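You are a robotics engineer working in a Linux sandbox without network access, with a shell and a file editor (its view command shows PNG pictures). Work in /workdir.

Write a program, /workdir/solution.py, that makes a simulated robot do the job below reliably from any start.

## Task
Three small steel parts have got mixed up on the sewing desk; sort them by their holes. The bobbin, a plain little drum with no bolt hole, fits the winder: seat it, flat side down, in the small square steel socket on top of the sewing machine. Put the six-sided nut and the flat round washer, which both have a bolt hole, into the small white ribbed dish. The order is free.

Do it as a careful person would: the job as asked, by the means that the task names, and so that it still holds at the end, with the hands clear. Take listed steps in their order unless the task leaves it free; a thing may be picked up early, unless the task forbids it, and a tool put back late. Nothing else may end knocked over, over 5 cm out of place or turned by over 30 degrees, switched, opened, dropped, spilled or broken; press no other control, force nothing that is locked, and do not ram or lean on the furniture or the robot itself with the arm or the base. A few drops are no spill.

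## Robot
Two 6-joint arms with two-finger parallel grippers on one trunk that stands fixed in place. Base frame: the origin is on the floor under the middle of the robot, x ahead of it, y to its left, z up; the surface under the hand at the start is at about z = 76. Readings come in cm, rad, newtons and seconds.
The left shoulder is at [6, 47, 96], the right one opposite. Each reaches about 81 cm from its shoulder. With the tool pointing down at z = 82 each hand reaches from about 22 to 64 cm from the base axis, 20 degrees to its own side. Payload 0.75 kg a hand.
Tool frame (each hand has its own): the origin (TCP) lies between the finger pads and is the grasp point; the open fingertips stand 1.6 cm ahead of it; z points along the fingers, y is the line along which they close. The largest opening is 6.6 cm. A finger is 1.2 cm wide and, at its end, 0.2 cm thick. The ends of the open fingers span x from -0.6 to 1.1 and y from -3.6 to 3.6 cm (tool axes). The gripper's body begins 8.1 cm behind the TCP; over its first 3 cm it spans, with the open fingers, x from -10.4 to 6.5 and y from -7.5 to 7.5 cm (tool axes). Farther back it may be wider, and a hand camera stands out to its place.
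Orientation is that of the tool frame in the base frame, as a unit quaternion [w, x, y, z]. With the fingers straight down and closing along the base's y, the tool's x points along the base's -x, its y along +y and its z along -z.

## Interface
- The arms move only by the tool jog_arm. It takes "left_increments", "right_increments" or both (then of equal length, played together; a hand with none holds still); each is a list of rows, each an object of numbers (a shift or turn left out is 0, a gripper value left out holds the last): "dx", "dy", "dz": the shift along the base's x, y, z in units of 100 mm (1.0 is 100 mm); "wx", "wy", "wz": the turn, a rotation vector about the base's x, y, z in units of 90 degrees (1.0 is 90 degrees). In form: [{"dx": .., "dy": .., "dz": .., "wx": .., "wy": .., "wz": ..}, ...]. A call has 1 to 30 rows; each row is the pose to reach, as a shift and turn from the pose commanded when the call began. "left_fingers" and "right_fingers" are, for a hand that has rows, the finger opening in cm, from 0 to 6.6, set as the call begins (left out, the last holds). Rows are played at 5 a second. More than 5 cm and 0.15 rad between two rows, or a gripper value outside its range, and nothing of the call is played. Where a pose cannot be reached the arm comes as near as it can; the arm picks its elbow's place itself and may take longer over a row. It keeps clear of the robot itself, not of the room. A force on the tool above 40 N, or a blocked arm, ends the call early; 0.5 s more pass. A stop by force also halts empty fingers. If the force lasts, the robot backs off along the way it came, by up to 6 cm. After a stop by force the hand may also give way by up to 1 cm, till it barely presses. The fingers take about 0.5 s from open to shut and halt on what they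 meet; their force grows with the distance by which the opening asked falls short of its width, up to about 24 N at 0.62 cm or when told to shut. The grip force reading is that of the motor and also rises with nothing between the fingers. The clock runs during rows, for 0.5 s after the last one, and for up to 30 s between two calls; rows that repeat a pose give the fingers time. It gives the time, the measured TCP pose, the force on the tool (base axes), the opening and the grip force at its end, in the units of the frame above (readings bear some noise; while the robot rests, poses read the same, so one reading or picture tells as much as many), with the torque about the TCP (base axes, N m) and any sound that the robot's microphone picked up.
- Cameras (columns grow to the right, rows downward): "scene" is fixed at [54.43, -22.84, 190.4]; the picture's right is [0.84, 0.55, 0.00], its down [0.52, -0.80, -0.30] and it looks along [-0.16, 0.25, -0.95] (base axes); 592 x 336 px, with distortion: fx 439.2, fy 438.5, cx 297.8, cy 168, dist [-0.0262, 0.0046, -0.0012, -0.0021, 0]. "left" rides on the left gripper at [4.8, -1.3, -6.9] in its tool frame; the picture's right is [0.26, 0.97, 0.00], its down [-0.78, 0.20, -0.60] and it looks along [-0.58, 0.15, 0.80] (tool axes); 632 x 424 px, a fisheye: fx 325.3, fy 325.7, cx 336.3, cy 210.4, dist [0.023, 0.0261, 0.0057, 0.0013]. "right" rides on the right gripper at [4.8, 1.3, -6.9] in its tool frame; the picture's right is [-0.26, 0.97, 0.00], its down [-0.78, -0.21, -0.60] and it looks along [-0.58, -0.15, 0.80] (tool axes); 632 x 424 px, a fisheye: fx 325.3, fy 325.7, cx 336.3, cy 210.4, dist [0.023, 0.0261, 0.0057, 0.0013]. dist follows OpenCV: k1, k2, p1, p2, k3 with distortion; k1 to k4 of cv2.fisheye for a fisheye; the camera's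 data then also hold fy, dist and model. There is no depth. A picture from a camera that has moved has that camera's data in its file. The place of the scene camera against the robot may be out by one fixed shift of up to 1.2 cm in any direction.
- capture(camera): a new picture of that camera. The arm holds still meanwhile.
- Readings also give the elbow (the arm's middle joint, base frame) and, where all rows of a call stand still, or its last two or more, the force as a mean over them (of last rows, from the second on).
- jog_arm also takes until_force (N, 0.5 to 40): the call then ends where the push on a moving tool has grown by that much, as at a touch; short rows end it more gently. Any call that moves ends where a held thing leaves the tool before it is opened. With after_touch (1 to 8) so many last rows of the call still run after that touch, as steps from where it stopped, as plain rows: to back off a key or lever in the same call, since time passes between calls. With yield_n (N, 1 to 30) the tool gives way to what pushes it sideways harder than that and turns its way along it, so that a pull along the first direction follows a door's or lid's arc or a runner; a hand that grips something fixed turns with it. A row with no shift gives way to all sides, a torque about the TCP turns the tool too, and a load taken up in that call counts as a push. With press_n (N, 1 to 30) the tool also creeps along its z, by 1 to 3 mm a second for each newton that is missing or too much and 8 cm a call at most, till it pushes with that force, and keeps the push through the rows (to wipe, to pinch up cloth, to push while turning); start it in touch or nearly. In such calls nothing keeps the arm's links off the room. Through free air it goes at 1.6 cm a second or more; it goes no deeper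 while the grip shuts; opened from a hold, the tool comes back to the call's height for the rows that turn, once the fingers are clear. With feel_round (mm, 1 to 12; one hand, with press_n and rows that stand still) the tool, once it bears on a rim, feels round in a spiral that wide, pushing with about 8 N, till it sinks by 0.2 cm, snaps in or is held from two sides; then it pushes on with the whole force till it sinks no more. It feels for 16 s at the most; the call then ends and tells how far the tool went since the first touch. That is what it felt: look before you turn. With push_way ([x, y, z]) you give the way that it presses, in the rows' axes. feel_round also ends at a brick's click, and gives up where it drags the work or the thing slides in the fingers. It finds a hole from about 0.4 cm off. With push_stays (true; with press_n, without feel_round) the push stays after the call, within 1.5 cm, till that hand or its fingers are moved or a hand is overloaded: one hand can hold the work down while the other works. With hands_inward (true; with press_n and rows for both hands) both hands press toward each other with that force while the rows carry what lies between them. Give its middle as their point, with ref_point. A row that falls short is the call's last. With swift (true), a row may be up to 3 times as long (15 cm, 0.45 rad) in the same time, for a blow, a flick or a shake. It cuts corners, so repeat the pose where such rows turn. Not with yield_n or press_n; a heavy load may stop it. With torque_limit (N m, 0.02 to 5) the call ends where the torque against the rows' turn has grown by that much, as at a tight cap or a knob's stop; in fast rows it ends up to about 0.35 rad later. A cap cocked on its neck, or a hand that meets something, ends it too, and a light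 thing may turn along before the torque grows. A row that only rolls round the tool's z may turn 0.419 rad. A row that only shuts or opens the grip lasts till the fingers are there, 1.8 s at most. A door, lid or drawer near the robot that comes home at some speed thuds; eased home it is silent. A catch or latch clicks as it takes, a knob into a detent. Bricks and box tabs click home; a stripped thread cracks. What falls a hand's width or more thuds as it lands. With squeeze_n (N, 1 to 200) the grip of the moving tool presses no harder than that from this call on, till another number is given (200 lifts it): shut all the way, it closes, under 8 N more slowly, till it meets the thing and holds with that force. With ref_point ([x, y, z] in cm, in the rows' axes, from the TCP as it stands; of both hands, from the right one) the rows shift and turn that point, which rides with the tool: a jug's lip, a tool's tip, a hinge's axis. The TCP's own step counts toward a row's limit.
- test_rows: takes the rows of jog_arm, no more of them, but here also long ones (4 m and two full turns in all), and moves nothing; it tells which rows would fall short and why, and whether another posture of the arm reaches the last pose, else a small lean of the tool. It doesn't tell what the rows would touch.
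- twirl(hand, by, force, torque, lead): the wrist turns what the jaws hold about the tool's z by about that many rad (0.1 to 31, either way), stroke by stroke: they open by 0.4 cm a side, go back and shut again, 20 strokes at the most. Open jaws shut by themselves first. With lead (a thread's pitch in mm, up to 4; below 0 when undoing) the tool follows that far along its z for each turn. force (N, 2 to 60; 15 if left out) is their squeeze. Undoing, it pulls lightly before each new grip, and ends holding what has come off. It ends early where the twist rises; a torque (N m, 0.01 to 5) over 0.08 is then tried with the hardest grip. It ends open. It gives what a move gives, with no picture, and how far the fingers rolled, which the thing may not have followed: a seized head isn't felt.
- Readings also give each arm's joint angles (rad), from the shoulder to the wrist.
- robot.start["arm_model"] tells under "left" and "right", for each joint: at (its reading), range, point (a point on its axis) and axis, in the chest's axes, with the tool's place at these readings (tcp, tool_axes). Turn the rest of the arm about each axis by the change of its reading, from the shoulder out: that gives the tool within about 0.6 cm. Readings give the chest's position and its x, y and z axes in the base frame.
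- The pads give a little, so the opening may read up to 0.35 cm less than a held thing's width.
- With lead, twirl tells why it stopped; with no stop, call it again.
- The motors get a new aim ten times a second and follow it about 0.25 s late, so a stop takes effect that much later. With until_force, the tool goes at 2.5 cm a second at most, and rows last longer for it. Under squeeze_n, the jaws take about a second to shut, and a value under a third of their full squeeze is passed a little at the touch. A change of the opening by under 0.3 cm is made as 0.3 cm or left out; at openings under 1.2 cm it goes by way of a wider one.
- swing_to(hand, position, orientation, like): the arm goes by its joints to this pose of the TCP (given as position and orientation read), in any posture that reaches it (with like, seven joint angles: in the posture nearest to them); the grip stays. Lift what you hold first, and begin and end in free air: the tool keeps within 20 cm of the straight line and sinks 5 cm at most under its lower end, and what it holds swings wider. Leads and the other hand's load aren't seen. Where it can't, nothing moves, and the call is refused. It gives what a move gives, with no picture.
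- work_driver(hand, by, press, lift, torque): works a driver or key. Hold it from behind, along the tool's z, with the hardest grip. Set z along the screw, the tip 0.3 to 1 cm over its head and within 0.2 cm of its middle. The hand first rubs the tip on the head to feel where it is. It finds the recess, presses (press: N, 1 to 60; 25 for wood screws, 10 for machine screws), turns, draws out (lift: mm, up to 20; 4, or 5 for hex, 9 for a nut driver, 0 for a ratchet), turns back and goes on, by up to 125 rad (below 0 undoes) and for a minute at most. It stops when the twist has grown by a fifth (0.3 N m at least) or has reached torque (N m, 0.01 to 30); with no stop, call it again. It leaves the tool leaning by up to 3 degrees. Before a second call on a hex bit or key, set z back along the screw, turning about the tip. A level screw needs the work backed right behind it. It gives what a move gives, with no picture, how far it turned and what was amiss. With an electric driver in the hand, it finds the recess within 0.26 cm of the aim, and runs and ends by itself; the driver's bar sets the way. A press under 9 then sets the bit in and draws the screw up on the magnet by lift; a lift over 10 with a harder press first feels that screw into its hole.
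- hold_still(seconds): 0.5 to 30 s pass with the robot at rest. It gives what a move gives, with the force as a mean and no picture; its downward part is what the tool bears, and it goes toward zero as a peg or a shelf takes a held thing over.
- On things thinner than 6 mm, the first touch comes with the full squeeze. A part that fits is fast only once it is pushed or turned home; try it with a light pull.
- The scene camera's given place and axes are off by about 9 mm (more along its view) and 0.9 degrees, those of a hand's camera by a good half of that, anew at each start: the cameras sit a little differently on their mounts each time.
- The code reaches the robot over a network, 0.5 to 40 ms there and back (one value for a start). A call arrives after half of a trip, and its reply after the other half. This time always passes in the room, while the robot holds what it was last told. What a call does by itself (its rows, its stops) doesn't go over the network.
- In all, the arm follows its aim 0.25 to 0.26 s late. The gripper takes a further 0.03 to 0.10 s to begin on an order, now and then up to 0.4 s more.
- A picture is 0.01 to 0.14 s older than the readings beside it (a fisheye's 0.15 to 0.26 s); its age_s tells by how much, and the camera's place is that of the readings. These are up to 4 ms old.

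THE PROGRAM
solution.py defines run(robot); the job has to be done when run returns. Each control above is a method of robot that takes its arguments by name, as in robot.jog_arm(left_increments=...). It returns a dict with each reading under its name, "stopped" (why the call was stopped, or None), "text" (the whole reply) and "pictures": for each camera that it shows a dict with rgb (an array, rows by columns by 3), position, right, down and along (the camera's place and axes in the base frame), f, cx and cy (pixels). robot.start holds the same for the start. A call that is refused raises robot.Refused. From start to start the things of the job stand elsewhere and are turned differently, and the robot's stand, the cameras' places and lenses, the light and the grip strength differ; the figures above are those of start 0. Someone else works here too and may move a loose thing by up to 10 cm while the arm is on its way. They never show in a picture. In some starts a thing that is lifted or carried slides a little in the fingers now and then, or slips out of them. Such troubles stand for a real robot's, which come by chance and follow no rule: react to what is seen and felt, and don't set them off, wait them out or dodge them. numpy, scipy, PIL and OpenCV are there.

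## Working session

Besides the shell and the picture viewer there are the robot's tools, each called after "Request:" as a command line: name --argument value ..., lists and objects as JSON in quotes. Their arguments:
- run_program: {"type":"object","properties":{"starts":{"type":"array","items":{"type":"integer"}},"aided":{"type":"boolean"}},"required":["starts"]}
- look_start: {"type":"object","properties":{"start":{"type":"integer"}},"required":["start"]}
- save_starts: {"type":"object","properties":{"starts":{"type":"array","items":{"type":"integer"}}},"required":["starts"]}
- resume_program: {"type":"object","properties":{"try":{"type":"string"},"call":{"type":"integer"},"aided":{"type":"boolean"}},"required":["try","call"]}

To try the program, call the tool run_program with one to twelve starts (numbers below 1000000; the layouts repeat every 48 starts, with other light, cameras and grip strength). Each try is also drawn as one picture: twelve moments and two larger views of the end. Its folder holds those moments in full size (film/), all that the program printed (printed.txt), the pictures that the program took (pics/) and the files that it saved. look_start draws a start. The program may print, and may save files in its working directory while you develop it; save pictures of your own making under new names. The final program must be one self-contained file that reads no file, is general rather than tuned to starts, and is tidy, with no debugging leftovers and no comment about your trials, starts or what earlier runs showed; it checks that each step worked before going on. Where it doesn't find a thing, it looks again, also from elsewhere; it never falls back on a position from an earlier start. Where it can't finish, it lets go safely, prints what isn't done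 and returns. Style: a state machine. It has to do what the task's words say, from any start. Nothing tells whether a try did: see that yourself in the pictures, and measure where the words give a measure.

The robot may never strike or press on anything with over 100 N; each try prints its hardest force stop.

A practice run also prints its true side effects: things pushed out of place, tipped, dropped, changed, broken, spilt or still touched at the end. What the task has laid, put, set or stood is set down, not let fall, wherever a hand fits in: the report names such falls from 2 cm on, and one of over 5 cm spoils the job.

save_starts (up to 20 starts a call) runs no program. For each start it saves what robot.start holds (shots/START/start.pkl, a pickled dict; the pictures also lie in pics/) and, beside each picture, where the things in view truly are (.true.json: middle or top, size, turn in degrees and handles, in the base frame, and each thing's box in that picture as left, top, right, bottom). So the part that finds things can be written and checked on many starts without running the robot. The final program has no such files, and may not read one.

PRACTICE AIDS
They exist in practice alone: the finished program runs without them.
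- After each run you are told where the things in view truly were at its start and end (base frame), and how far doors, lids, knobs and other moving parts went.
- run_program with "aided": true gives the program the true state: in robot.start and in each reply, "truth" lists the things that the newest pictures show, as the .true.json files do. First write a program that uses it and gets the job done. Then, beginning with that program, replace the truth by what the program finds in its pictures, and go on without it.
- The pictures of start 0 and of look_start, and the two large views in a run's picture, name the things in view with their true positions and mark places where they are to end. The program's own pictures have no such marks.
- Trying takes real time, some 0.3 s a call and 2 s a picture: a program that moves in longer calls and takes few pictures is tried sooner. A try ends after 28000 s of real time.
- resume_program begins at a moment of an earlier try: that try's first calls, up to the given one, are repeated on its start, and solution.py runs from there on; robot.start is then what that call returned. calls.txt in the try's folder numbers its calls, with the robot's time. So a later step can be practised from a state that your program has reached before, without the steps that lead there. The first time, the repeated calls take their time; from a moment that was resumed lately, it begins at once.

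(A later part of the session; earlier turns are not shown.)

View /workdir/pics/m0.png

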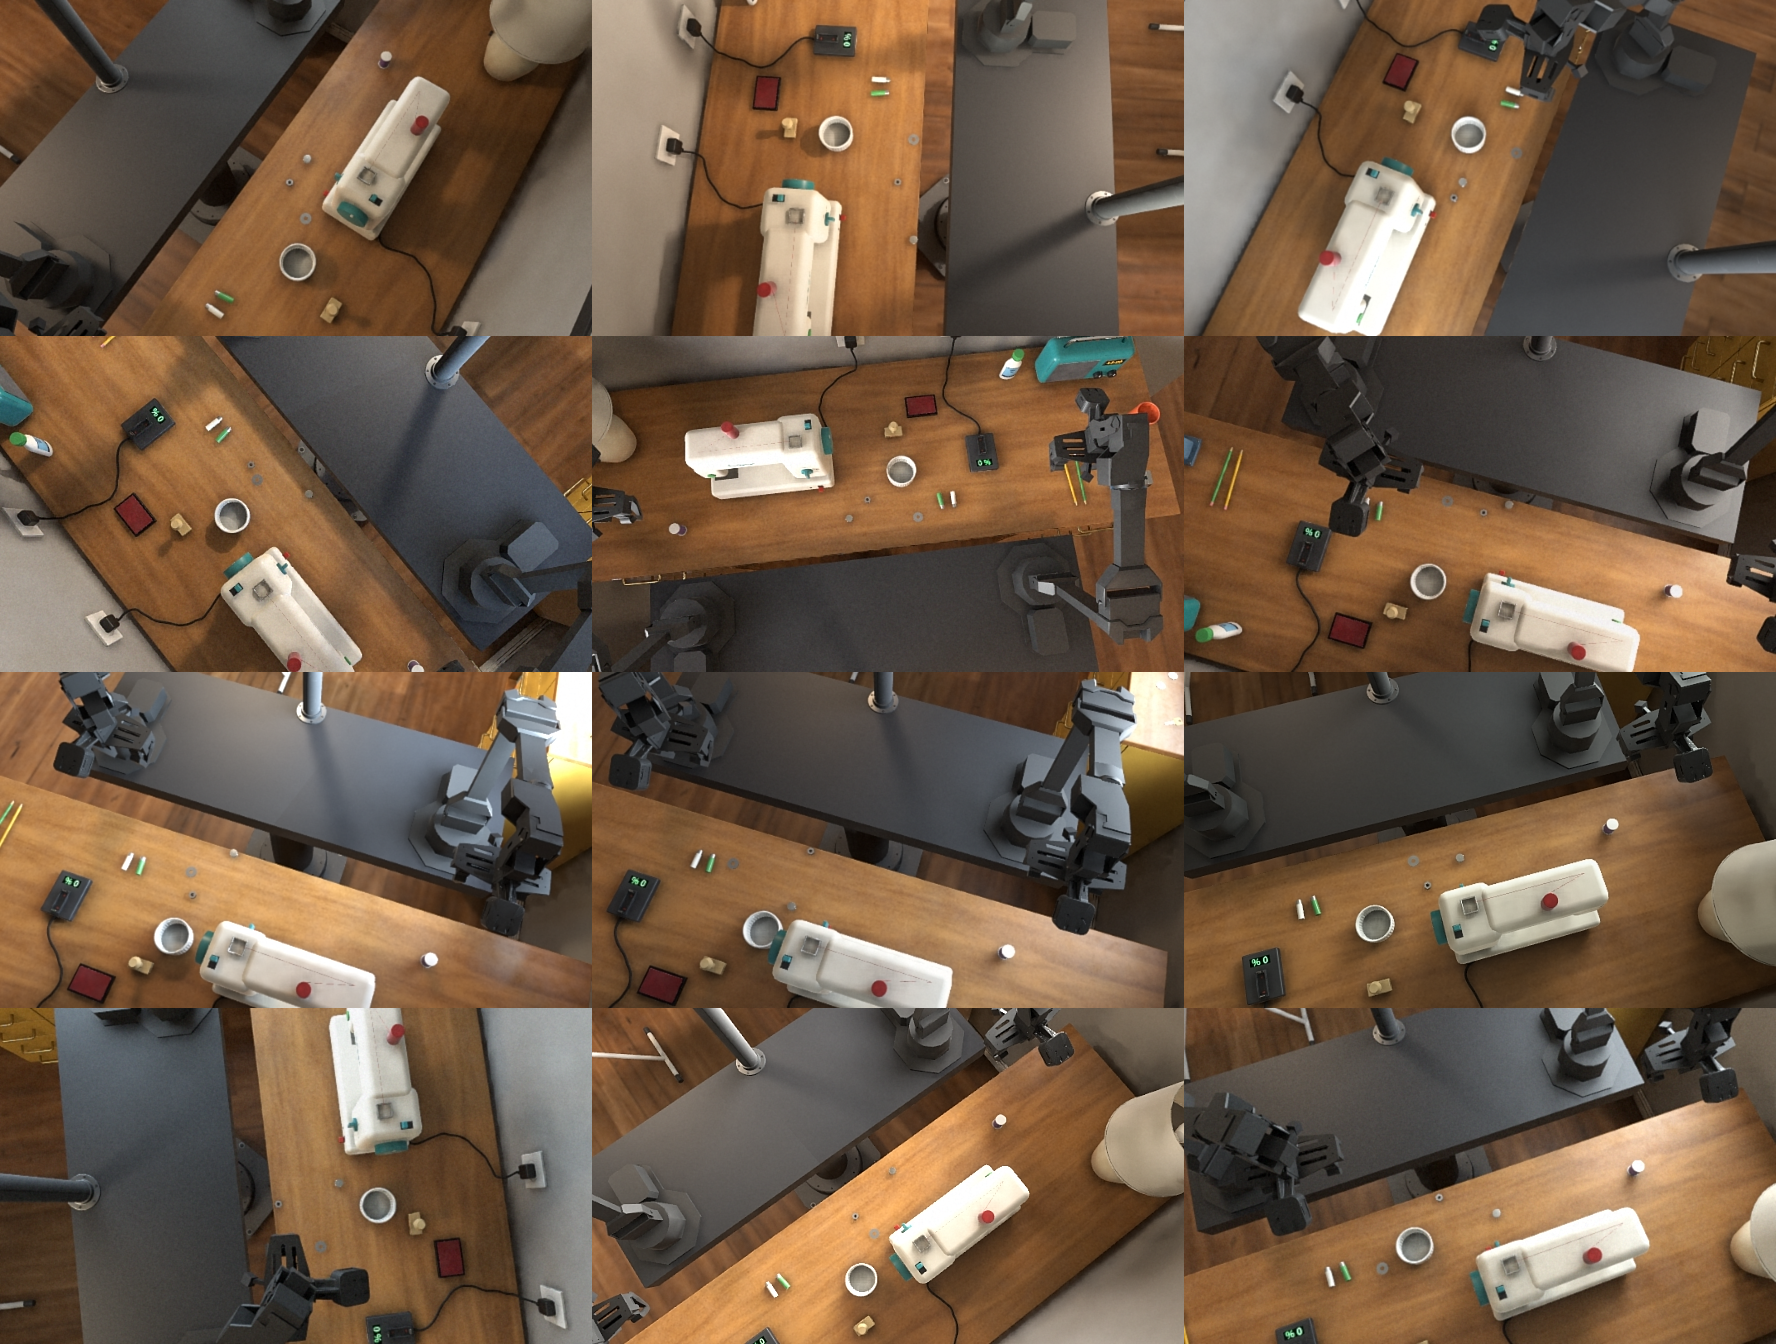

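```bash
cd /workdir; python3 -c "
import cv2,numpy as np
ims=[cv2.imread(f'shots/{s}/pics/000_scene.png') for s in [18,37,40,46,14,15,16,19,23,36,38,42]]
cv2.imwrite('pics/m0.png',np.vstack([np.hstack(ims[i*3:i*3+3]) for i in range(4)]))
ims=[cv2.imread(f'shots/{s}/pics/000_{c}.png') for s in [40,18,3] for c in ('left','right')]
cv2.imwrite('pics/m1.png',np.vstack([np.hstack(ims[i*2:i*2+2]) for i in range(3)]))
"; for s in 2 3 40; do python3 -c "
import json
T={}
for c in ('scene','left','right'):
  for t in json.load(open('shots/$s/pics/000_%s.true.json'%c))['things']: T.setdefault(t['name'],t)
for t in T.values(): print(t)
print()
"; done
```

```text
{'name': 'bobbin', 'centre': [36.8, 0.0, 76.6], 'size': [2.1, 2.0, 1.2], 'yaw': 138.0, 'tilt': 0, 'foot_top_z': [76.0, 77.2], 'box': [275, 178, 283, 186]}
{'name': 'bobbin winder seat', 'top': [47.2, 13.0, 102.0], 'size': [2.6, 2.6], 'yaw': -90.0}
{'name': 'hex nut', 'centre': [37.4, 4.7, 76.4], 'size': [2.0, 1.7, 0.8], 'yaw': -17.0, 'tilt': 0, 'foot_top_z': [76.0, 76.8], 'box': [266, 195, 274, 201]}
{'name': 'ramekin', 'centre': [39.9, -12.1, 78.3], 'size': [9.0, 8.8, 4.6], 'yaw': 108.0, 'tilt': 0, 'foot_top_z': [76.0, 80.6], 'box': [267, 117, 302, 153]}
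{'name': 'flat washer', 'centre': [26.5, -12.8, 76.1], 'size': [3.0, 3.0, 0.2], 'yaw': -97.0, 'tilt': 0, 'foot_top_z': [76.0, 76.2], 'box': [327, 147, 338, 158]}
{'name': 'sewing machine run button', 'centre': [43.9, 38.0, 93.0], 'handles': [[43.6, 38.0, 93.0]], 'moves': 'slides', 'axis': [1.0, 0.0, 0.0], 'now': -0.0, 'shut_open': [0.0, 0.3], 'box': [172, 313, 179, 323]}
{'name': 'thread spool', 'centre': [33.0, 55.0, 78.2], 'size': [3.2, 3.0, 4.5], 'yaw': -90.0, 'tilt': 0, 'foot_top_z': [76.0, 80.5]}
{'name': 'sewing machine winder lever', 'centre': [50.9, 9.5, 102.7], 'handles': [[50.9, 9.5, 102.9]], 'moves': 'slides', 'axis': [1.0, 0.0, 0.0], 'now': 0.0, 'shut_open': [0.0, 1.2], 'box': [187, 169, 194, 178]}
{'name': 'sewing machine handwheel', 'centre': [49.0, 5.8, 96.0], 'moves': 'turns', 'axis': [0.0, -1.0, 0.0], 'pivot': [49.0, 7.0, 96.0], 'now': 0.0, 'shut_open': [0.0, 360.0], 'box': [197, 157, 230, 177]}
{'name': 'sewing machine', 'centre': [49.0, 25.0, 91.5], 'size': [36.0, 16.0, 31.0], 'yaw': -90.0, 'tilt': 0, 'foot_top_z': [76.0, 107.0], 'box': [113, 161, 251, 337]}
{'name': 'sewing machine stitch dial', 'centre': [42.0, 12.5, 92.0], 'handles': [[41.3, 12.5, 92.0]], 'moves': 'turns', 'axis': [1.0, 0.0, 0.0], 'pivot': [42.8, 12.5, 92.0], 'now': 0.0, 'shut_open': [0.0, 180.0], 'box': [226, 203, 239, 217]}

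{'name': 'bobbin', 'centre': [25.4, 2.2, 76.6], 'size': [2.1, 2.0, 1.2], 'yaw': 143.0, 'tilt': 0, 'foot_top_z': [76.0, 77.2], 'box': [305, 154, 313, 162]}
{'name': 'bobbin winder seat', 'top': [47.2, 13.0, 102.0], 'size': [2.6, 2.6], 'yaw': -90.0}
{'name': 'hex nut', 'centre': [32.4, -13.8, 76.4], 'size': [2.0, 1.7, 0.8], 'yaw': 33.0, 'tilt': 0, 'foot_top_z': [76.0, 76.8], 'box': [247, 125, 255, 132]}
{'name': 'ramekin', 'centre': [44.7, -5.9, 78.3], 'size': [9.0, 8.8, 4.6], 'yaw': -103.0, 'tilt': 0, 'foot_top_z': [76.0, 80.6], 'box': [214, 162, 250, 197]}
{'name': 'flat washer', 'centre': [33.7, -9.6, 76.1], 'size': [3.0, 3.0, 0.2], 'yaw': 42.0, 'tilt': 0, 'foot_top_z': [76.0, 76.2], 'box': [252, 138, 263, 150]}
{'name': 'sewing machine run button', 'centre': [43.8, 38.0, 93.0], 'handles': [[43.6, 38.0, 93.0]], 'moves': 'slides', 'axis': [1.0, 0.0, 0.0], 'now': -0.0, 'shut_open': [0.0, 0.3], 'box': [344, 321, 351, 330]}
{'name': 'thread spool', 'centre': [33.0, 55.0, 78.2], 'size': [3.2, 3.0, 4.5], 'yaw': -90.0, 'tilt': 0, 'foot_top_z': [76.0, 80.5], 'box': [407, 324, 424, 339]}
{'name': 'sewing machine', 'centre': [49.0, 25.0, 91.5], 'size': [36.0, 16.0, 31.0], 'yaw': -90.0, 'tilt': 0, 'foot_top_z': [76.0, 107.0], 'box': [221, 211, 362, 339]}
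{'name': 'battery charger', 'centre': [47.0, -40.0, 77.7], 'size': [9.0, 12.0, 3.4], 'yaw': -90.0, 'tilt': 0, 'foot_top_z': [76.0, 79.4], 'box': [120, 62, 176, 114]}
{'name': 'flat battery', 'centre': [33.0, -29.0, 76.7], 'size': [1.4, 5.1, 1.4], 'yaw': -90.0, 'tilt': 0, 'foot_top_z': [76.0, 77.4], 'box': [206, 79, 222, 95]}
{'name': 'sewing machine stitch dial', 'centre': [42.0, 12.5, 92.0], 'handles': [[41.3, 12.5, 92.0]], 'moves': 'turns', 'axis': [1.0, 0.0, 0.0], 'pivot': [42.8, 12.5, 92.0], 'now': 0.0, 'shut_open': [0.0, 180.0], 'box': [276, 227, 288, 239]}
{'name': 'blunt pencil', 'centre': [35.5, -66.5, 76.4], 'size': [0.8, 15.0, 0.7], 'yaw': -86.0, 'tilt': 0, 'foot_top_z': [76.0, 76.7], 'box': [100, -4, 119, 12]}
{'name': 'sewing machine winder lever', 'centre': [50.9, 9.5, 102.7], 'handles': [[50.9, 9.5, 102.9]], 'moves': 'slides', 'axis': [1.0, 0.0, 0.0], 'now': 0.0, 'shut_open': [0.0, 1.2], 'box': [234, 248, 242, 256]}

{'name': 'bobbin', 'centre': [36.1, -32.5, 76.6], 'size': [2.1, 2.0, 1.2], 'yaw': 43.0, 'tilt': 0, 'foot_top_z': [76.0, 77.2], 'box': [302, 170, 309, 178]}
{'name': 'bobbin winder seat', 'top': [49.6, -31.2, 102.0], 'size': [2.6, 2.6], 'yaw': -135.0}
{'name': 'hex nut', 'centre': [39.3, -27.6, 76.4], 'size': [2.0, 1.7, 0.8], 'yaw': -91.0, 'tilt': 0, 'foot_top_z': [76.0, 76.8], 'box': [287, 158, 293, 165]}
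{'name': 'ramekin', 'centre': [29.8, -48.9, 78.3], 'size': [9.0, 8.8, 4.6], 'yaw': -94.0, 'tilt': 0, 'foot_top_z': [76.0, 80.6], 'box': [346, 186, 379, 217]}
{'name': 'flat washer', 'centre': [28.4, -36.8, 76.1], 'size': [3.0, 3.0, 0.2], 'yaw': -27.0, 'tilt': 0, 'foot_top_z': [76.0, 76.2], 'box': [313, 198, 324, 208]}
{'name': 'rubber stamp', 'centre': [38.2, -56.6, 79.4], 'size': [5.6, 3.0, 6.8], 'yaw': -135.0, 'tilt': 0, 'foot_top_z': [76.0, 82.8], 'box': [380, 165, 400, 186]}
{'name': 'battery charger', 'centre': [12.0, -68.6, 77.7], 'size': [9.0, 12.0, 3.4], 'yaw': -135.0, 'tilt': 0, 'foot_top_z': [76.0, 79.4], 'box': [399, 246, 450, 297]}
{'name': 'sewing machine handwheel', 'centre': [45.8, -37.6, 96.0], 'moves': 'turns', 'axis': [-0.71, -0.71, 0.0], 'pivot': [46.7, -36.8, 96.0], 'now': 0.0, 'shut_open': [0.0, 360.0], 'box': [319, 120, 347, 145]}
{'name': 'ink pad', 'centre': [36.8, -69.3, 76.6], 'size': [10.0, 7.0, 1.3], 'yaw': -135.0, 'tilt': 0, 'foot_top_z': [76.0, 77.3], 'box': [413, 165, 454, 206]}
{'name': 'sewing machine stitch dial', 'centre': [45.6, -27.9, 92.0], 'handles': [[45.1, -27.4, 92.0]], 'moves': 'turns', 'axis': [0.71, -0.71, 0.0], 'pivot': [46.2, -28.5, 92.0], 'now': 0.0, 'shut_open': [0.0, 180.0], 'box': [289, 125, 299, 137]}
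{'name': 'sewing machine power switch', 'centre': [43.3, -27.7, 79.2], 'handles': [[43.2, -27.6, 79.2]], 'moves': 'slides', 'axis': [0.0, 0.0, 1.0], 'now': -0.0, 'shut_open': [0.0, 1.2], 'box': [289, 143, 295, 150]}
{'name': 'sewing machine winder lever', 'centre': [49.8, -36.3, 102.7], 'handles': [[49.8, -36.3, 102.9]], 'moves': 'slides', 'axis': [0.71, -0.71, 0.0], 'now': 0.0, 'shut_open': [0.0, 1.2], 'box': [328, 107, 335, 114]}
{'name': 'craft chest right top drawer', 'centre': [36.9, 76.5, 86.6], 'handles': [[26.9, 66.5, 87.9]], 'moves': 'slides', 'axis': [-0.71, -0.71, 0.0], 'now': 0.0, 'shut_open': [0.0, 21.8]}
{'name': 'shed key', 'centre': [41.0, 73.5, 96.1], 'size': [5.0, 2.3, 0.2], 'yaw': -105.0, 'tilt': 0, 'foot_top_z': [96.0, 96.2]}
{'name': 'coin', 'centre': [29.3, 83.8, 96.1], 'size': [2.4, 2.4, 0.2], 'yaw': -115.0, 'tilt': 0, 'foot_top_z': [96.0, 96.2]}
{'name': 'craft chest right sixth drawer', 'centre': [36.9, 76.5, 74.3], 'handles': [[26.9, 66.5, 75.6]], 'moves': 'slides', 'axis': [-0.71, -0.71, 0.0], 'now': 0.0, 'shut_open': [0.0, 21.8], 'box': [-5, 127, 7, 143]}
```

View /workdir/pics/m0.png

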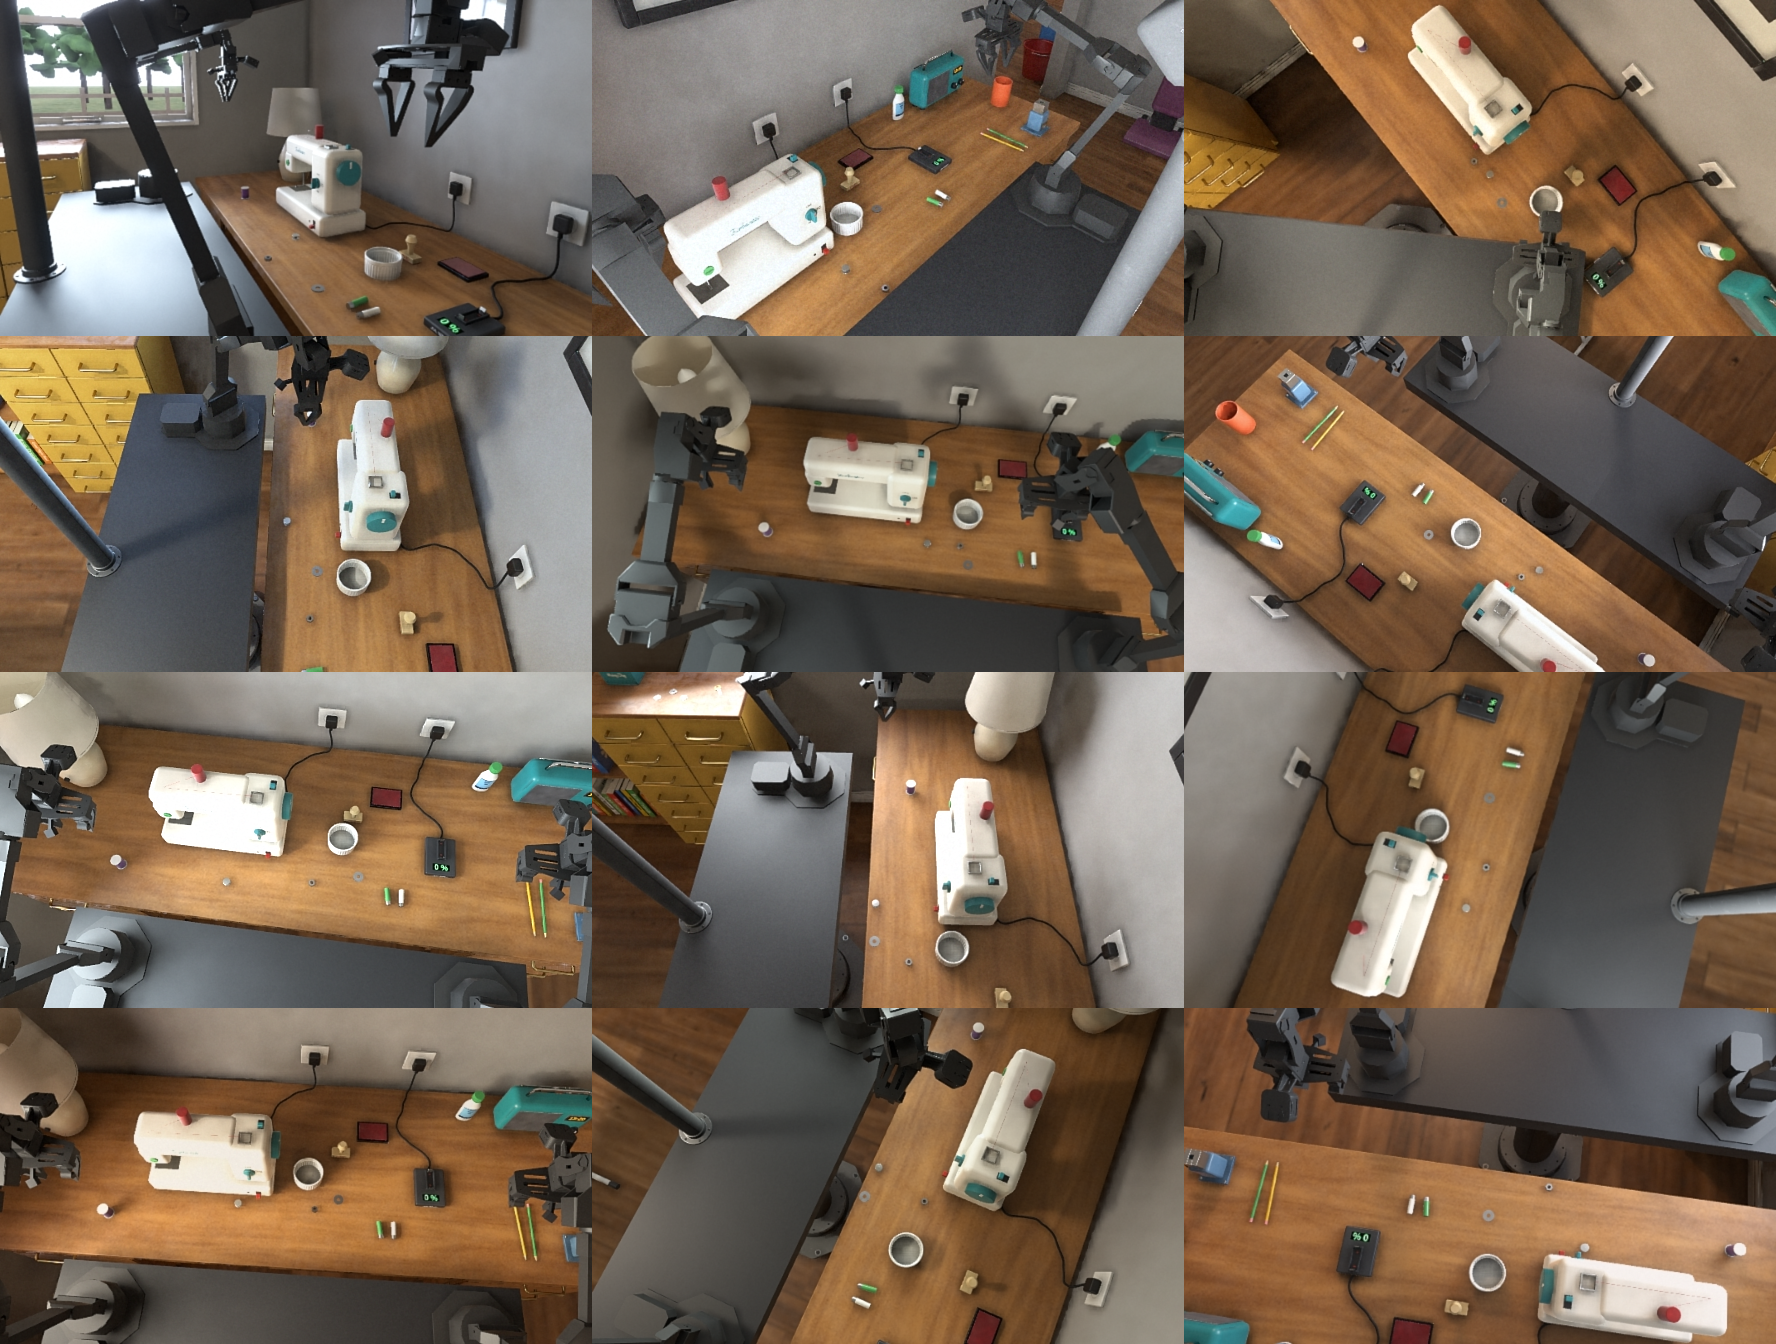

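View /workdir/pics/m1.png

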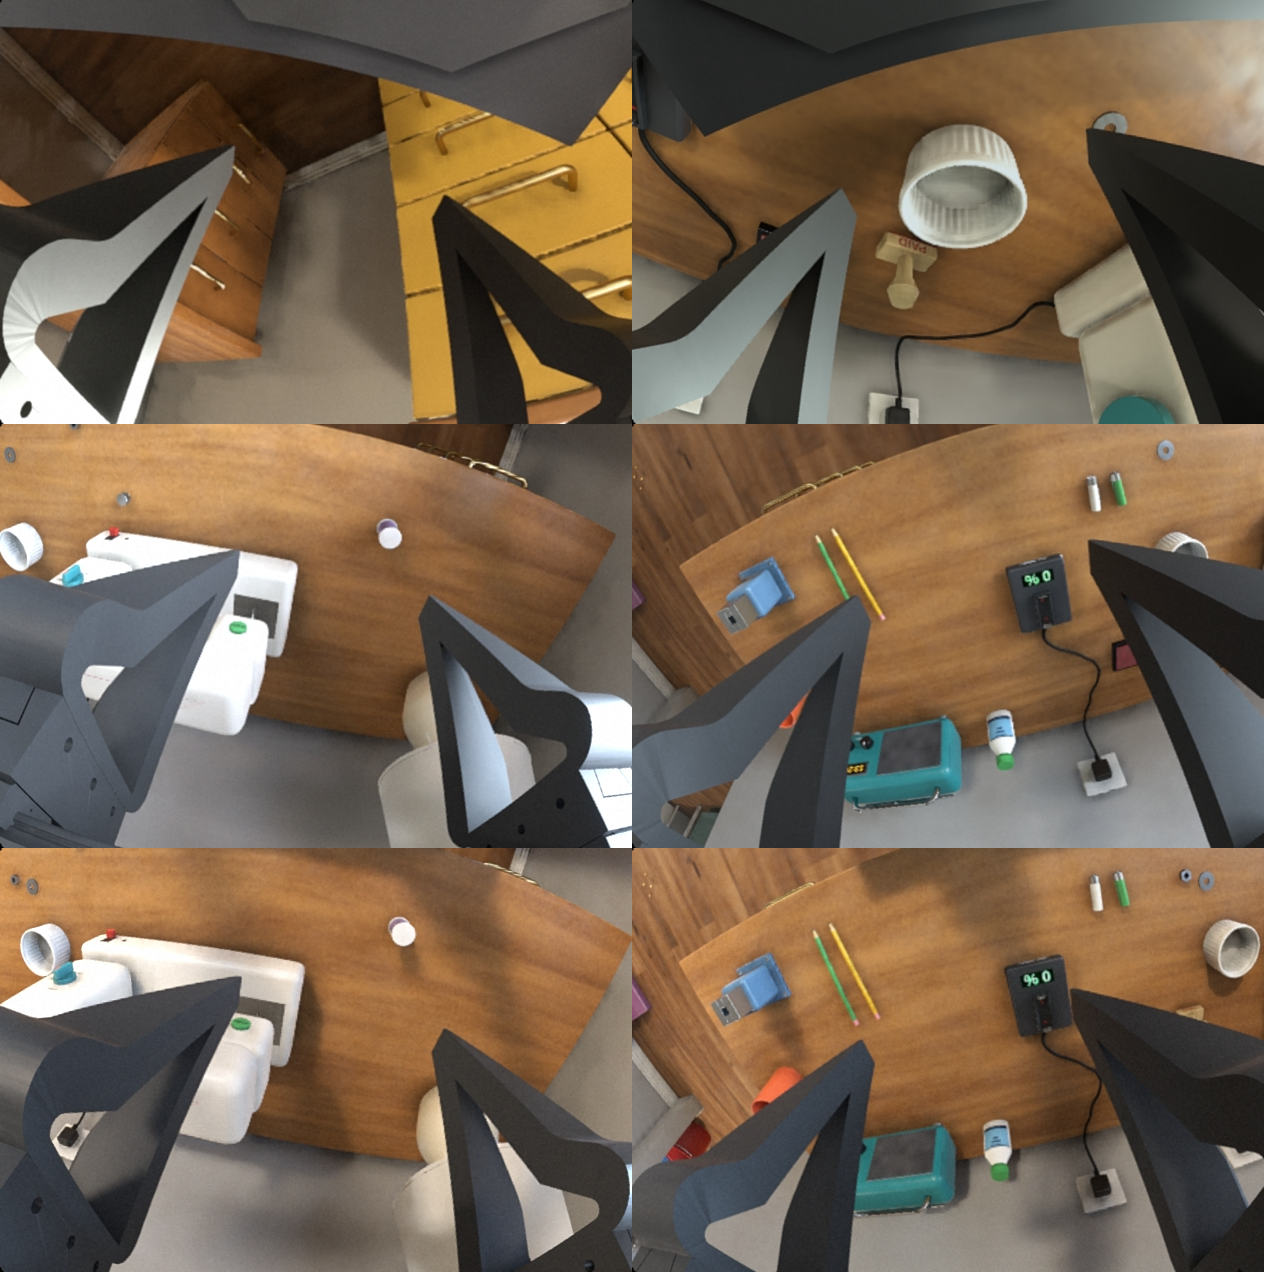

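```bash
cd /workdir; python3 -c "
import pickle,numpy as np
np.set_printoptions(precision=3,suppress=True,linewidth=200)
from scipy.spatial.transform import Rotation as R
for s in range(60):
    st=pickle.load(open(f'shots/{s}/start.pkl','rb'))
    p=st['pictures']
    if s<8 or s in (18,37,40):
      print(s,st['left_position'],st['right_position'],st['right_orientation'],st['chest position'],st['right_joint angles'])
      for h in ('left','right'):
        q=st[h+'_orientation'];Rt=R.from_quat([*q[1:],q[0]]).as_matrix()
        c=p[h];print('   ',h,Rt.T@(c['position']-st[h+'_position']),Rt.T@c['right'],Rt.T@c['along'],c['f'],c['fy'],c['cx'],c['cy'],c['dist'],c['rgb'].shape)
      c=p['scene'];print('   ',c['f'],c['rgb'].shape,c['dist'],c['model'])
    elif abs(st['right_position'][2]-115.7)>1: print(s,st['right_position'])
print(set((pickle.load(open(f'shots/{s}/start.pkl','rb'))['pictures']['scene']['rgb'].shape) for s in range(60)))
st=pickle.load(open(f'shots/40/start.pkl','rb'));print(st['text']);print(st['arm_model'])
"
```

```text
0 [30.05, 47.06, 115.73] [30.02, -46.93, 115.7] [-0.005, -0.003, 1.0, 0.001] [0.01, -0.01, 96.01] [0.002, -0.335, 0.0, 1.588, 0.002, 1.901, -0.003]
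    left [ 4.684 -1.205 -6.95 ] [ 0.255  0.967 -0.001] [-0.577  0.153  0.803] 325.3 325.7 336.3 210.4 [0.023 0.026 0.006 0.001] (424, 632, 3)
    right [ 4.852  1.273 -6.889] [-0.257  0.966  0.001] [-0.576 -0.154  0.803] 325.3 325.7 336.3 210.4 [0.023 0.026 0.006 0.001] (424, 632, 3)
    439.2 (336, 592, 3) [-0.026  0.005 -0.001 -0.002  0.   ] radial
1 [30.0, 46.97, 115.73] [30.0, -46.97, 115.82] [-0.003, -0.002, 1.0, 0.001] [-0.0, 0.01, 95.98] [0.0, -0.337, 0.0, 1.587, 0.002, 1.901, -0.003]
    left [ 4.656 -1.196 -6.945] [0.258 0.966 0.   ] [-0.576  0.153  0.803] 325.3 325.7 336.3 210.4 [0.023 0.026 0.006 0.001] (424, 632, 3)
    right [ 4.856  1.273 -6.868] [-0.256  0.967  0.001] [-0.576 -0.154  0.803] 325.3 325.7 336.3 210.4 [0.023 0.026 0.006 0.001] (424, 632, 3)
    439.2 (336, 592, 3) [-0.026  0.005 -0.001 -0.002  0.   ] radial
2 [29.99, 47.05, 115.73] [25.41, -14.05, 120.45] [-0.002, 0.0, 1.0, -0.004] [0.0, 0.01, 95.98] [1.038, 0.274, 0.0, 0.689, 0.0, 2.189, 1.038]
    left [ 4.622 -1.21  -6.982] [ 0.257  0.966 -0.001] [-0.575  0.154  0.803] 325.3 325.7 336.3 210.4 [0.023 0.026 0.006 0.001] (424, 632, 3)
    right [ 4.848  1.295 -6.881] [-0.256  0.967 -0.001] [-0.577 -0.152  0.803] 325.3 325.7 336.3 210.4 [0.023 0.026 0.006 0.001] (424, 632, 3)
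    439.2 (336, 592, 3) [-0.026  0.005 -0.001 -0.002  0.   ] radial
3 [30.01, 47.05, 115.75] [30.02, -47.01, 115.75] [-0.005, -0.002, 1.0, -0.001] [-0.0, -0.01, 96.01] [0.002, -0.335, 0.0, 1.587, -0.002, 1.901, -0.003]
    left [ 4.676 -1.19  -6.933] [0.255 0.967 0.001] [-0.577  0.151  0.803] 325.3 325.7 336.3 210.4 [0.023 0.026 0.006 0.001] (424, 632, 3)
    right [ 4.854  1.276 -6.864] [-0.257  0.966  0.   ] [-0.577 -0.153  0.802] 325.3 325.7 336.3 210.4 [0.023 0.026 0.006 0.001] (424, 632, 3)
    439.2 (336, 592, 3) [-0.026  0.005 -0.001 -0.002  0.   ] radial
4 [30.0, 47.02, 115.72] [30.0, -47.06, 115.78] [-0.003, -0.001, 1.0, -0.001] [0.01, 0.0, 96.0] [0.0, -0.337, 0.0, 1.587, -0.002, 1.899, -0.003]
    left [ 4.664 -1.193 -6.971] [ 0.256  0.967 -0.   ] [-0.577  0.153  0.802] 325.3 325.7 336.3 210.4 [0.023 0.026 0.006 0.001] (424, 632, 3)
    right [ 4.829  1.296 -6.884] [-0.256  0.967 -0.   ] [-0.578 -0.153  0.802] 325.3 325.7 336.3 210.4 [0.023 0.026 0.006 0.001] (424, 632, 3)
    388.8 (336, 592, 3) [-0.026  0.005 -0.001 -0.002  0.   ] radial
5 [30.03, 46.96, 115.71] [29.94, -19.13, 120.58] [-0.004, 0.0, 1.0, -0.004] [0.0, 0.01, 95.98] [0.86, 0.202, 0.0, 0.792, 0.0, 2.161, 0.86]
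    left [ 4.68  -1.186 -6.946] [0.256 0.967 0.   ] [-0.578  0.153  0.801] 325.3 325.7 336.3 210.4 [0.023 0.026 0.006 0.001] (424, 632, 3)
    right [ 4.845  1.295 -6.872] [-0.257  0.966  0.001] [-0.578 -0.154  0.801] 325.3 325.7 336.3 210.4 [0.023 0.026 0.006 0.001] (424, 632, 3)
    439.2 (336, 592, 3) [-0.026  0.005 -0.001 -0.002  0.   ] radial
6 [30.02, 47.01, 115.78] [28.04, -21.66, 120.53] [-0.004, -0.001, 1.0, -0.005] [-0.0, 0.0, 95.99] [0.855, 0.065, 0.0, 0.984, 0.0, 2.107, 0.852]
    left [ 4.683 -1.193 -6.94 ] [0.257 0.967 0.   ] [-0.577  0.153  0.802] 325.3 325.7 336.3 210.4 [0.023 0.026 0.006 0.001] (424, 632, 3)
    right [ 4.843  1.27  -6.904] [-0.256  0.966  0.   ] [-0.577 -0.154  0.802] 325.3 325.7 336.3 210.4 [0.023 0.026 0.006 0.001] (424, 632, 3)
    439.2 (336, 592, 3) [-0.026  0.005 -0.001 -0.002  0.   ] radial
7 [30.05, 46.96, 115.78] [29.15, -20.16, 120.61] [-0.003, 0.001, 1.0, -0.004] [-0.01, -0.01, 95.99] [0.859, 0.141, 0.0, 0.88, -0.002, 2.133, 0.859]
    left [ 4.688 -1.177 -6.945] [0.256 0.967 0.002] [-0.576  0.151  0.803] 325.3 325.7 336.3 210.4 [0.023 0.026 0.006 0.001] (424, 632, 3)
    right [ 4.844  1.265 -6.861] [-0.255  0.967  0.003] [-0.577 -0.155  0.802] 325.3 325.7 336.3 210.4 [0.023 0.026 0.006 0.001] (424, 632, 3)
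    439.2 (336, 592, 3) [-0.026  0.005 -0.001 -0.002  0.   ] radial
9 [28.98, -20.5, 120.54]
11 [29.9, -19.15, 120.6]
13 [25.26, -14.3, 120.56]
14 [28.83, -20.75, 120.61]
18 [29.99, 47.02, 115.73] [30.04, -47.02, 115.75] [-0.004, -0.002, 1.0, -0.001] [0.02, -0.01, 96.0] [0.0, -0.335, 0.0, 1.585, -0.002, 1.901, -0.003]
    left [ 4.421 -1.132 -6.623] [0.257 0.966 0.001] [-0.575  0.152  0.804] 325.3 325.7 336.3 210.4 [0.023 0.026 0.006 0.001] (424, 632, 3)
    right [ 4.86   1.266 -6.884] [-0.257  0.966  0.002] [-0.575 -0.155  0.803] 325.3 325.7 336.3 210.4 [0.023 0.026 0.006 0.001] (424, 632, 3)
    381.3 (336, 592, 3) [-0.026  0.005 -0.001 -0.002  0.   ] radial
20 [28.23, -21.38, 120.56]
26 [28.84, -20.66, 120.65]
29 [25.34, -14.14, 120.52]
33 [29.87, -19.18, 120.67]
35 [25.4, -14.06, 120.46]
37 [30.02, 47.06, 115.78] [30.04, -47.01, 115.75] [-0.004, -0.001, 1.0, 0.001] [-0.01, -0.0, 95.98] [-0.002, -0.335, 0.0, 1.587, 0.002, 1.901, -0.003]
    left [ 4.636 -1.21  -6.933] [0.255 0.967 0.002] [-0.576  0.15   0.803] 325.3 325.7 336.3 210.4 [0.023 0.026 0.006 0.001] (424, 632, 3)
    right [ 4.823  1.303 -6.889] [-0.256  0.966  0.002] [-0.576 -0.154  0.803] 325.3 325.7 336.3 210.4 [0.023 0.026 0.006 0.001] (424, 632, 3)
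    439.2 (336, 592, 3) [-0.026  0.005 -0.001 -0.002  0.   ] radial
40 [18.73, 47.02, 91.28] [18.82, -47.0, 91.54] [0.1, 0.0, 0.995, -0.001] [-0.01, 0.13, 96.0] [0.003, -0.913, 0.0, 2.751, -0.003, 1.103, 0.003]
    left [ 4.658 -1.213 -6.984] [ 0.256  0.967 -0.002] [-0.575  0.154  0.803] 325.3 325.7 336.3 210.4 [0.023 0.026 0.006 0.001] (424, 632, 3)
    right [ 4.849  1.277 -6.875] [-0.256  0.967 -0.001] [-0.576 -0.152  0.803] 325.3 325.7 336.3 210.4 [0.023 0.026 0.006 0.001] (424, 632, 3)
    439.2 (336, 592, 3) [-0.026  0.005 -0.001 -0.002  0.   ] radial
45 [28.81, -20.75, 120.58]
47 [29.26, -19.98, 120.55]
49 [29.3, -19.98, 120.67]
52 [30.86, -17.59, 120.57]
53 [30.32, -18.45, 120.56]
54 [25.34, -14.18, 120.49]
55 [27.81, -22.0, 120.58]
56 [25.36, -14.2, 120.56]
57 [24.84, -15.08, 120.55]
{(336, 592, 3)}
time: 0.0
left_position: [18.73, 47.02, 91.28]
left_orientation: [0.089, -0.001, 0.996, -0.001]
left_force: [-0.5, 0.5, -0.1]
left_ft_torque: [0.01, 0.05, 0.04]
left_finger_gap: 6.59
left_gripper_force: 0.1
left_joint angles: [-0.003, -0.888, 0.0, 2.749, 0.002, 1.105, -0.002]
left_elbow: [-13.49, 47.01, 119.5]
right_position: [18.82, -47.0, 91.54]
right_orientation: [0.1, 0.0, 0.995, -0.001]
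right_force: [1.1, -0.5, 0.3]
right_ft_torque: [0.01, 0.08, 0.02]
right_finger_gap: 6.59
right_gripper_force: 0.1
right_joint angles: [0.003, -0.913, 0.0, 2.751, -0.003, 1.103, 0.003]
right_elbow: [-14.08, -47.1, 119.1]
chest position: [-0.01, 0.13, 96.0]
chest axes: [[1.0, 0.0, 0.0003], [0.0, 1.0, -0.0013], [-0.0003, 0.0013, 1.0]]
{'left': {'at': [-0.00262, -0.88872, 0.00017, 2.74959, 0.00175, 1.1041, -0.00227], 'range': [[-3.05433, 3.05433], [-1.81514, 1.22173], [0.0, 0.0], [0.03491, 3.10669], [-3.05433, 3.05433], [-1.8326, 2.19911], [-3.05433, 3.05433]], 'point': [[6.02, 46.89, -4.75], [6.02, 46.89, 0.06], [6.02, 46.89, 0.06], [-13.51, 46.81, 23.6], [5.66, 46.86, 17.87], [15.24, 46.89, 15.01], [17.08, 46.9, 4.7]], 'axis': [[-0.0003, 0.0013, -1.0], [-0.0027, 1.0, 0.0013], [0.0, 0.0, 0.0], [-0.0027, 1.0, 0.0013], [-0.9581, -0.0029, 0.2864], [-0.0032, 1.0, -0.0004], [-0.1754, -0.0002, 0.9845]], 'slides': [False, False, False, False, False, False, False], 'tcp': [18.75, 46.9, -4.65], 'tool_axes': [[-0.9844, -0.0017, -0.1762], [-0.0017, 1.0, -0.0001], [0.1762, 0.0002, -0.9844]]}, 'right': {'at': [0.00297, -0.91211, 0.0, 2.75134, -0.00279, 1.10235, 0.00349], 'range': [[-3.05433, 3.05433], [-1.81514, 1.22173], [0.0, 0.0], [0.03491, 3.10669], [-3.05433, 3.05433], [-1.8326, 2.19911], [-3.05433, 3.05433]], 'point': [[6.02, -47.11, -4.87], [6.02, -47.11, -0.06], [6.02, -47.11, -0.06], [-14.05, -47.2, 23.02], [5.23, -47.14, 17.71], [14.87, -47.1, 15.05], [16.95, -47.11, 4.78]], 'axis': [[0.0003, -0.0013, 1.0], [-0.003, 1.0, 0.0013], [0.0, 0.0, 0.0], [-0.003, 1.0, 0.0013], [0.9641, 0.0033, -0.2655], [-0.0038, 1.0, -0.0014], [0.1984, -0.0006, -0.9801]], 'slides': [False, False, False, False, False, False, False], 'tcp': [18.84, -47.12, -4.53], 'tool_axes': [[-0.98, 0.0003, -0.1992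], [0.0004, 1.0, -0.0006], [0.1992, -0.0006, -0.98]]}}
```

Request:
look_start --start 40

```text
time: 0.0
left_position: [18.73, 47.02, 91.28]
left_orientation: [0.089, -0.001, 0.996, -0.001]
left_force: [-0.5, 0.5, -0.1]
left_ft_torque: [0.01, 0.05, 0.04]
left_finger_gap: 6.59
left_gripper_force: 0.1
left_joint angles: [-0.003, -0.888, 0.0, 2.749, 0.002, 1.105, -0.002]
left_elbow: [-13.49, 47.01, 119.5]
right_position: [18.82, -47.0, 91.54]
right_orientation: [0.1, 0.0, 0.995, -0.001]
right_force: [1.1, -0.5, 0.3]
right_ft_torque: [0.01, 0.08, 0.02]
right_finger_gap: 6.59
right_gripper_force: 0.1
right_joint angles: [0.003, -0.913, 0.0, 2.751, -0.003, 1.103, 0.003]
right_elbow: [-14.08, -47.1, 119.1]
chest position: [-0.01, 0.13, 96.0]
chest axes: [[1.0, 0.0, 0.0003], [0.0, 1.0, -0.0013], [-0.0003, 0.0013, 1.0]]
pictures: runs/005_start40/pics/000_scene.png, runs/005_start40/pics/000_right.png, runs/005_start40/pics/000_left.png
```

```bash
mkdir -p /workdir/dev; cd /workdir; cat > dev/base.py <<'E'
import numpy as np, pickle, time
from scipy.spatial.transform import Rotation as Rot
def qmat(q): return Rot.from_quat([q[1],q[2],q[3],q[0]]).as_matrix()
def toolR(az, lean, flip=0.0):
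    """az: direction (deg) in which the tool tip leans; flip: roll about tool z"""
    R0=np.diag([-1.,1,-1])
    return Rot.from_euler('z',az,degrees=True).as_matrix()@Rot.from_euler('y',-lean,degrees=True).as_matrix()@R0@Rot.from_euler('z',flip,degrees=True).as_matrix()
class X:
    def __init__(s,robot):
        s.r=robot; s.last=robot.start; s.log=[]; s.cmd={h:s.pose(h) for h in('left','right')}
        s.keep('start',robot.start)
    def keep(s,tag,rep,**k):
        d=dict(rep); d['tag']=tag; d['cmd']={h:(v[0].copy(),v[1].copy()) for h,v in s.cmd.items()}; d.update(k); s.log.append(d)
        if 'left_position' in rep: s.last=rep
    def pose(s,h): return np.array(s.last[h+'_position']),qmat(s.last[h+'_orientation'])
    def go(s,h,p,R=None,step=2.5,astep=0.12,hold=2,fingers=None,tag='go',**k):
        p0,R0=s.cmd[h]; p=np.array(p,float); R=R0 if R is None else R
        w=Rot.from_matrix(R@R0.T).as_rotvec(); d=p-p0
        n=int(max(1,np.ceil(np.linalg.norm(d)/step),np.ceil(np.linalg.norm(w)/astep)))
        if n+hold>30:
            s.go(h,p0+d/2,Rot.from_rotvec(w/2).as_matrix()@R0,step,astep,0,fingers,tag,**k); return s.go(h,p,R,step,astep,hold,fingers,tag,**k)
        rows=[dict(zip(('dx','dy','dz','wx','wy','wz'),map(float,np.r_[d*t/10,w*t/(np.pi/2)]))) for t in list(np.arange(1,n+1)/n)+[1.]*hold]
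        if fingers is not None: k[h+'_fingers']=fingers
        rep=s.r.jog_arm(**{h+'_increments':rows},**k)
        s.cmd[h]=(p,R); s.keep(tag,rep,hand=h)
        pm,Rm=s.pose(h)
        print(tag,h,'t',rep['time'],'cmd',p.round(2),'err',(pm-p).round(2),np.degrees(Rot.from_matrix(Rm@R.T).as_rotvec()).round(1),'F',rep[h+'_force'],'gap',rep[h+'_finger_gap'],rep[h+'_gripper_force'],rep['stopped'],list(rep.get('pictures',{})))
        return rep
    def cap(s,c,tag='cap'):
        rep=s.r.capture(camera=c); s.keep(tag,rep,hand=c); return rep
    def save(s,name='log.pkl'): pickle.dump(s.log,open(name,'wb'))
def truth(rep,name):
    t=rep['truth']
    if isinstance(t,dict): t=t.get('things',t)
    for x in t:
        if x['name']==name: return np.array(x.get('centre') or x.get('top'))
E
cat dev/base.py > solution.py; cat >> solution.py <<'E'
def run(robot):
    x=X(robot)
    print(type(robot.start['truth']), str(robot.start['truth'])[:300])
    S=truth(robot.start,'bobbin winder seat')
    az=np.degrees(np.arctan2(S[1]-47,S[0]-6))
    u=np.array([np.cos(np.radians(az)),np.sin(np.radians(az)),0])
    rep=x.go('left',S-u*16+[0,0,14],toolR(az,15)); print(rep['text']); print(rep.keys())
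    rep=x.cap('left'); print(rep['text']); print(rep.keys())
    x.go('left',S-u*8+[0,0,8],toolR(az,20)); x.cap('left')
    x.go('left',S-u*2+[0,0,6],toolR(az,30)); x.cap('left')
    x.go('left',S+[0,0,4.5],toolR(az,30)); x.cap('left'); x.cap('scene')
    x.go('left',S-u*16+[0,0,14],toolR(az,15))
    x.go('left',S-u*16+[0,0,14],toolR(az,15,80))
    x.go('left',S-u*16+[0,0,14],toolR(az,15,165)); x.cap('left')
    x.go('left',S-u*3+[0,0,10],toolR(az,40,165)); x.cap('left')
    x.go('left',S+[0,0,6],toolR(az,35,165)); x.cap('left')
    x.go('right',[36,-12,112],toolR(50,25)); x.cap('right'); x.cap('scene')
    x.go('right',[34,-5,95],toolR(50,-10)); x.cap('right')
    x.go('right',[32,-2,85],toolR(50,0)); x.cap('right')
    x.save()
E
```

```text
(no output)
```

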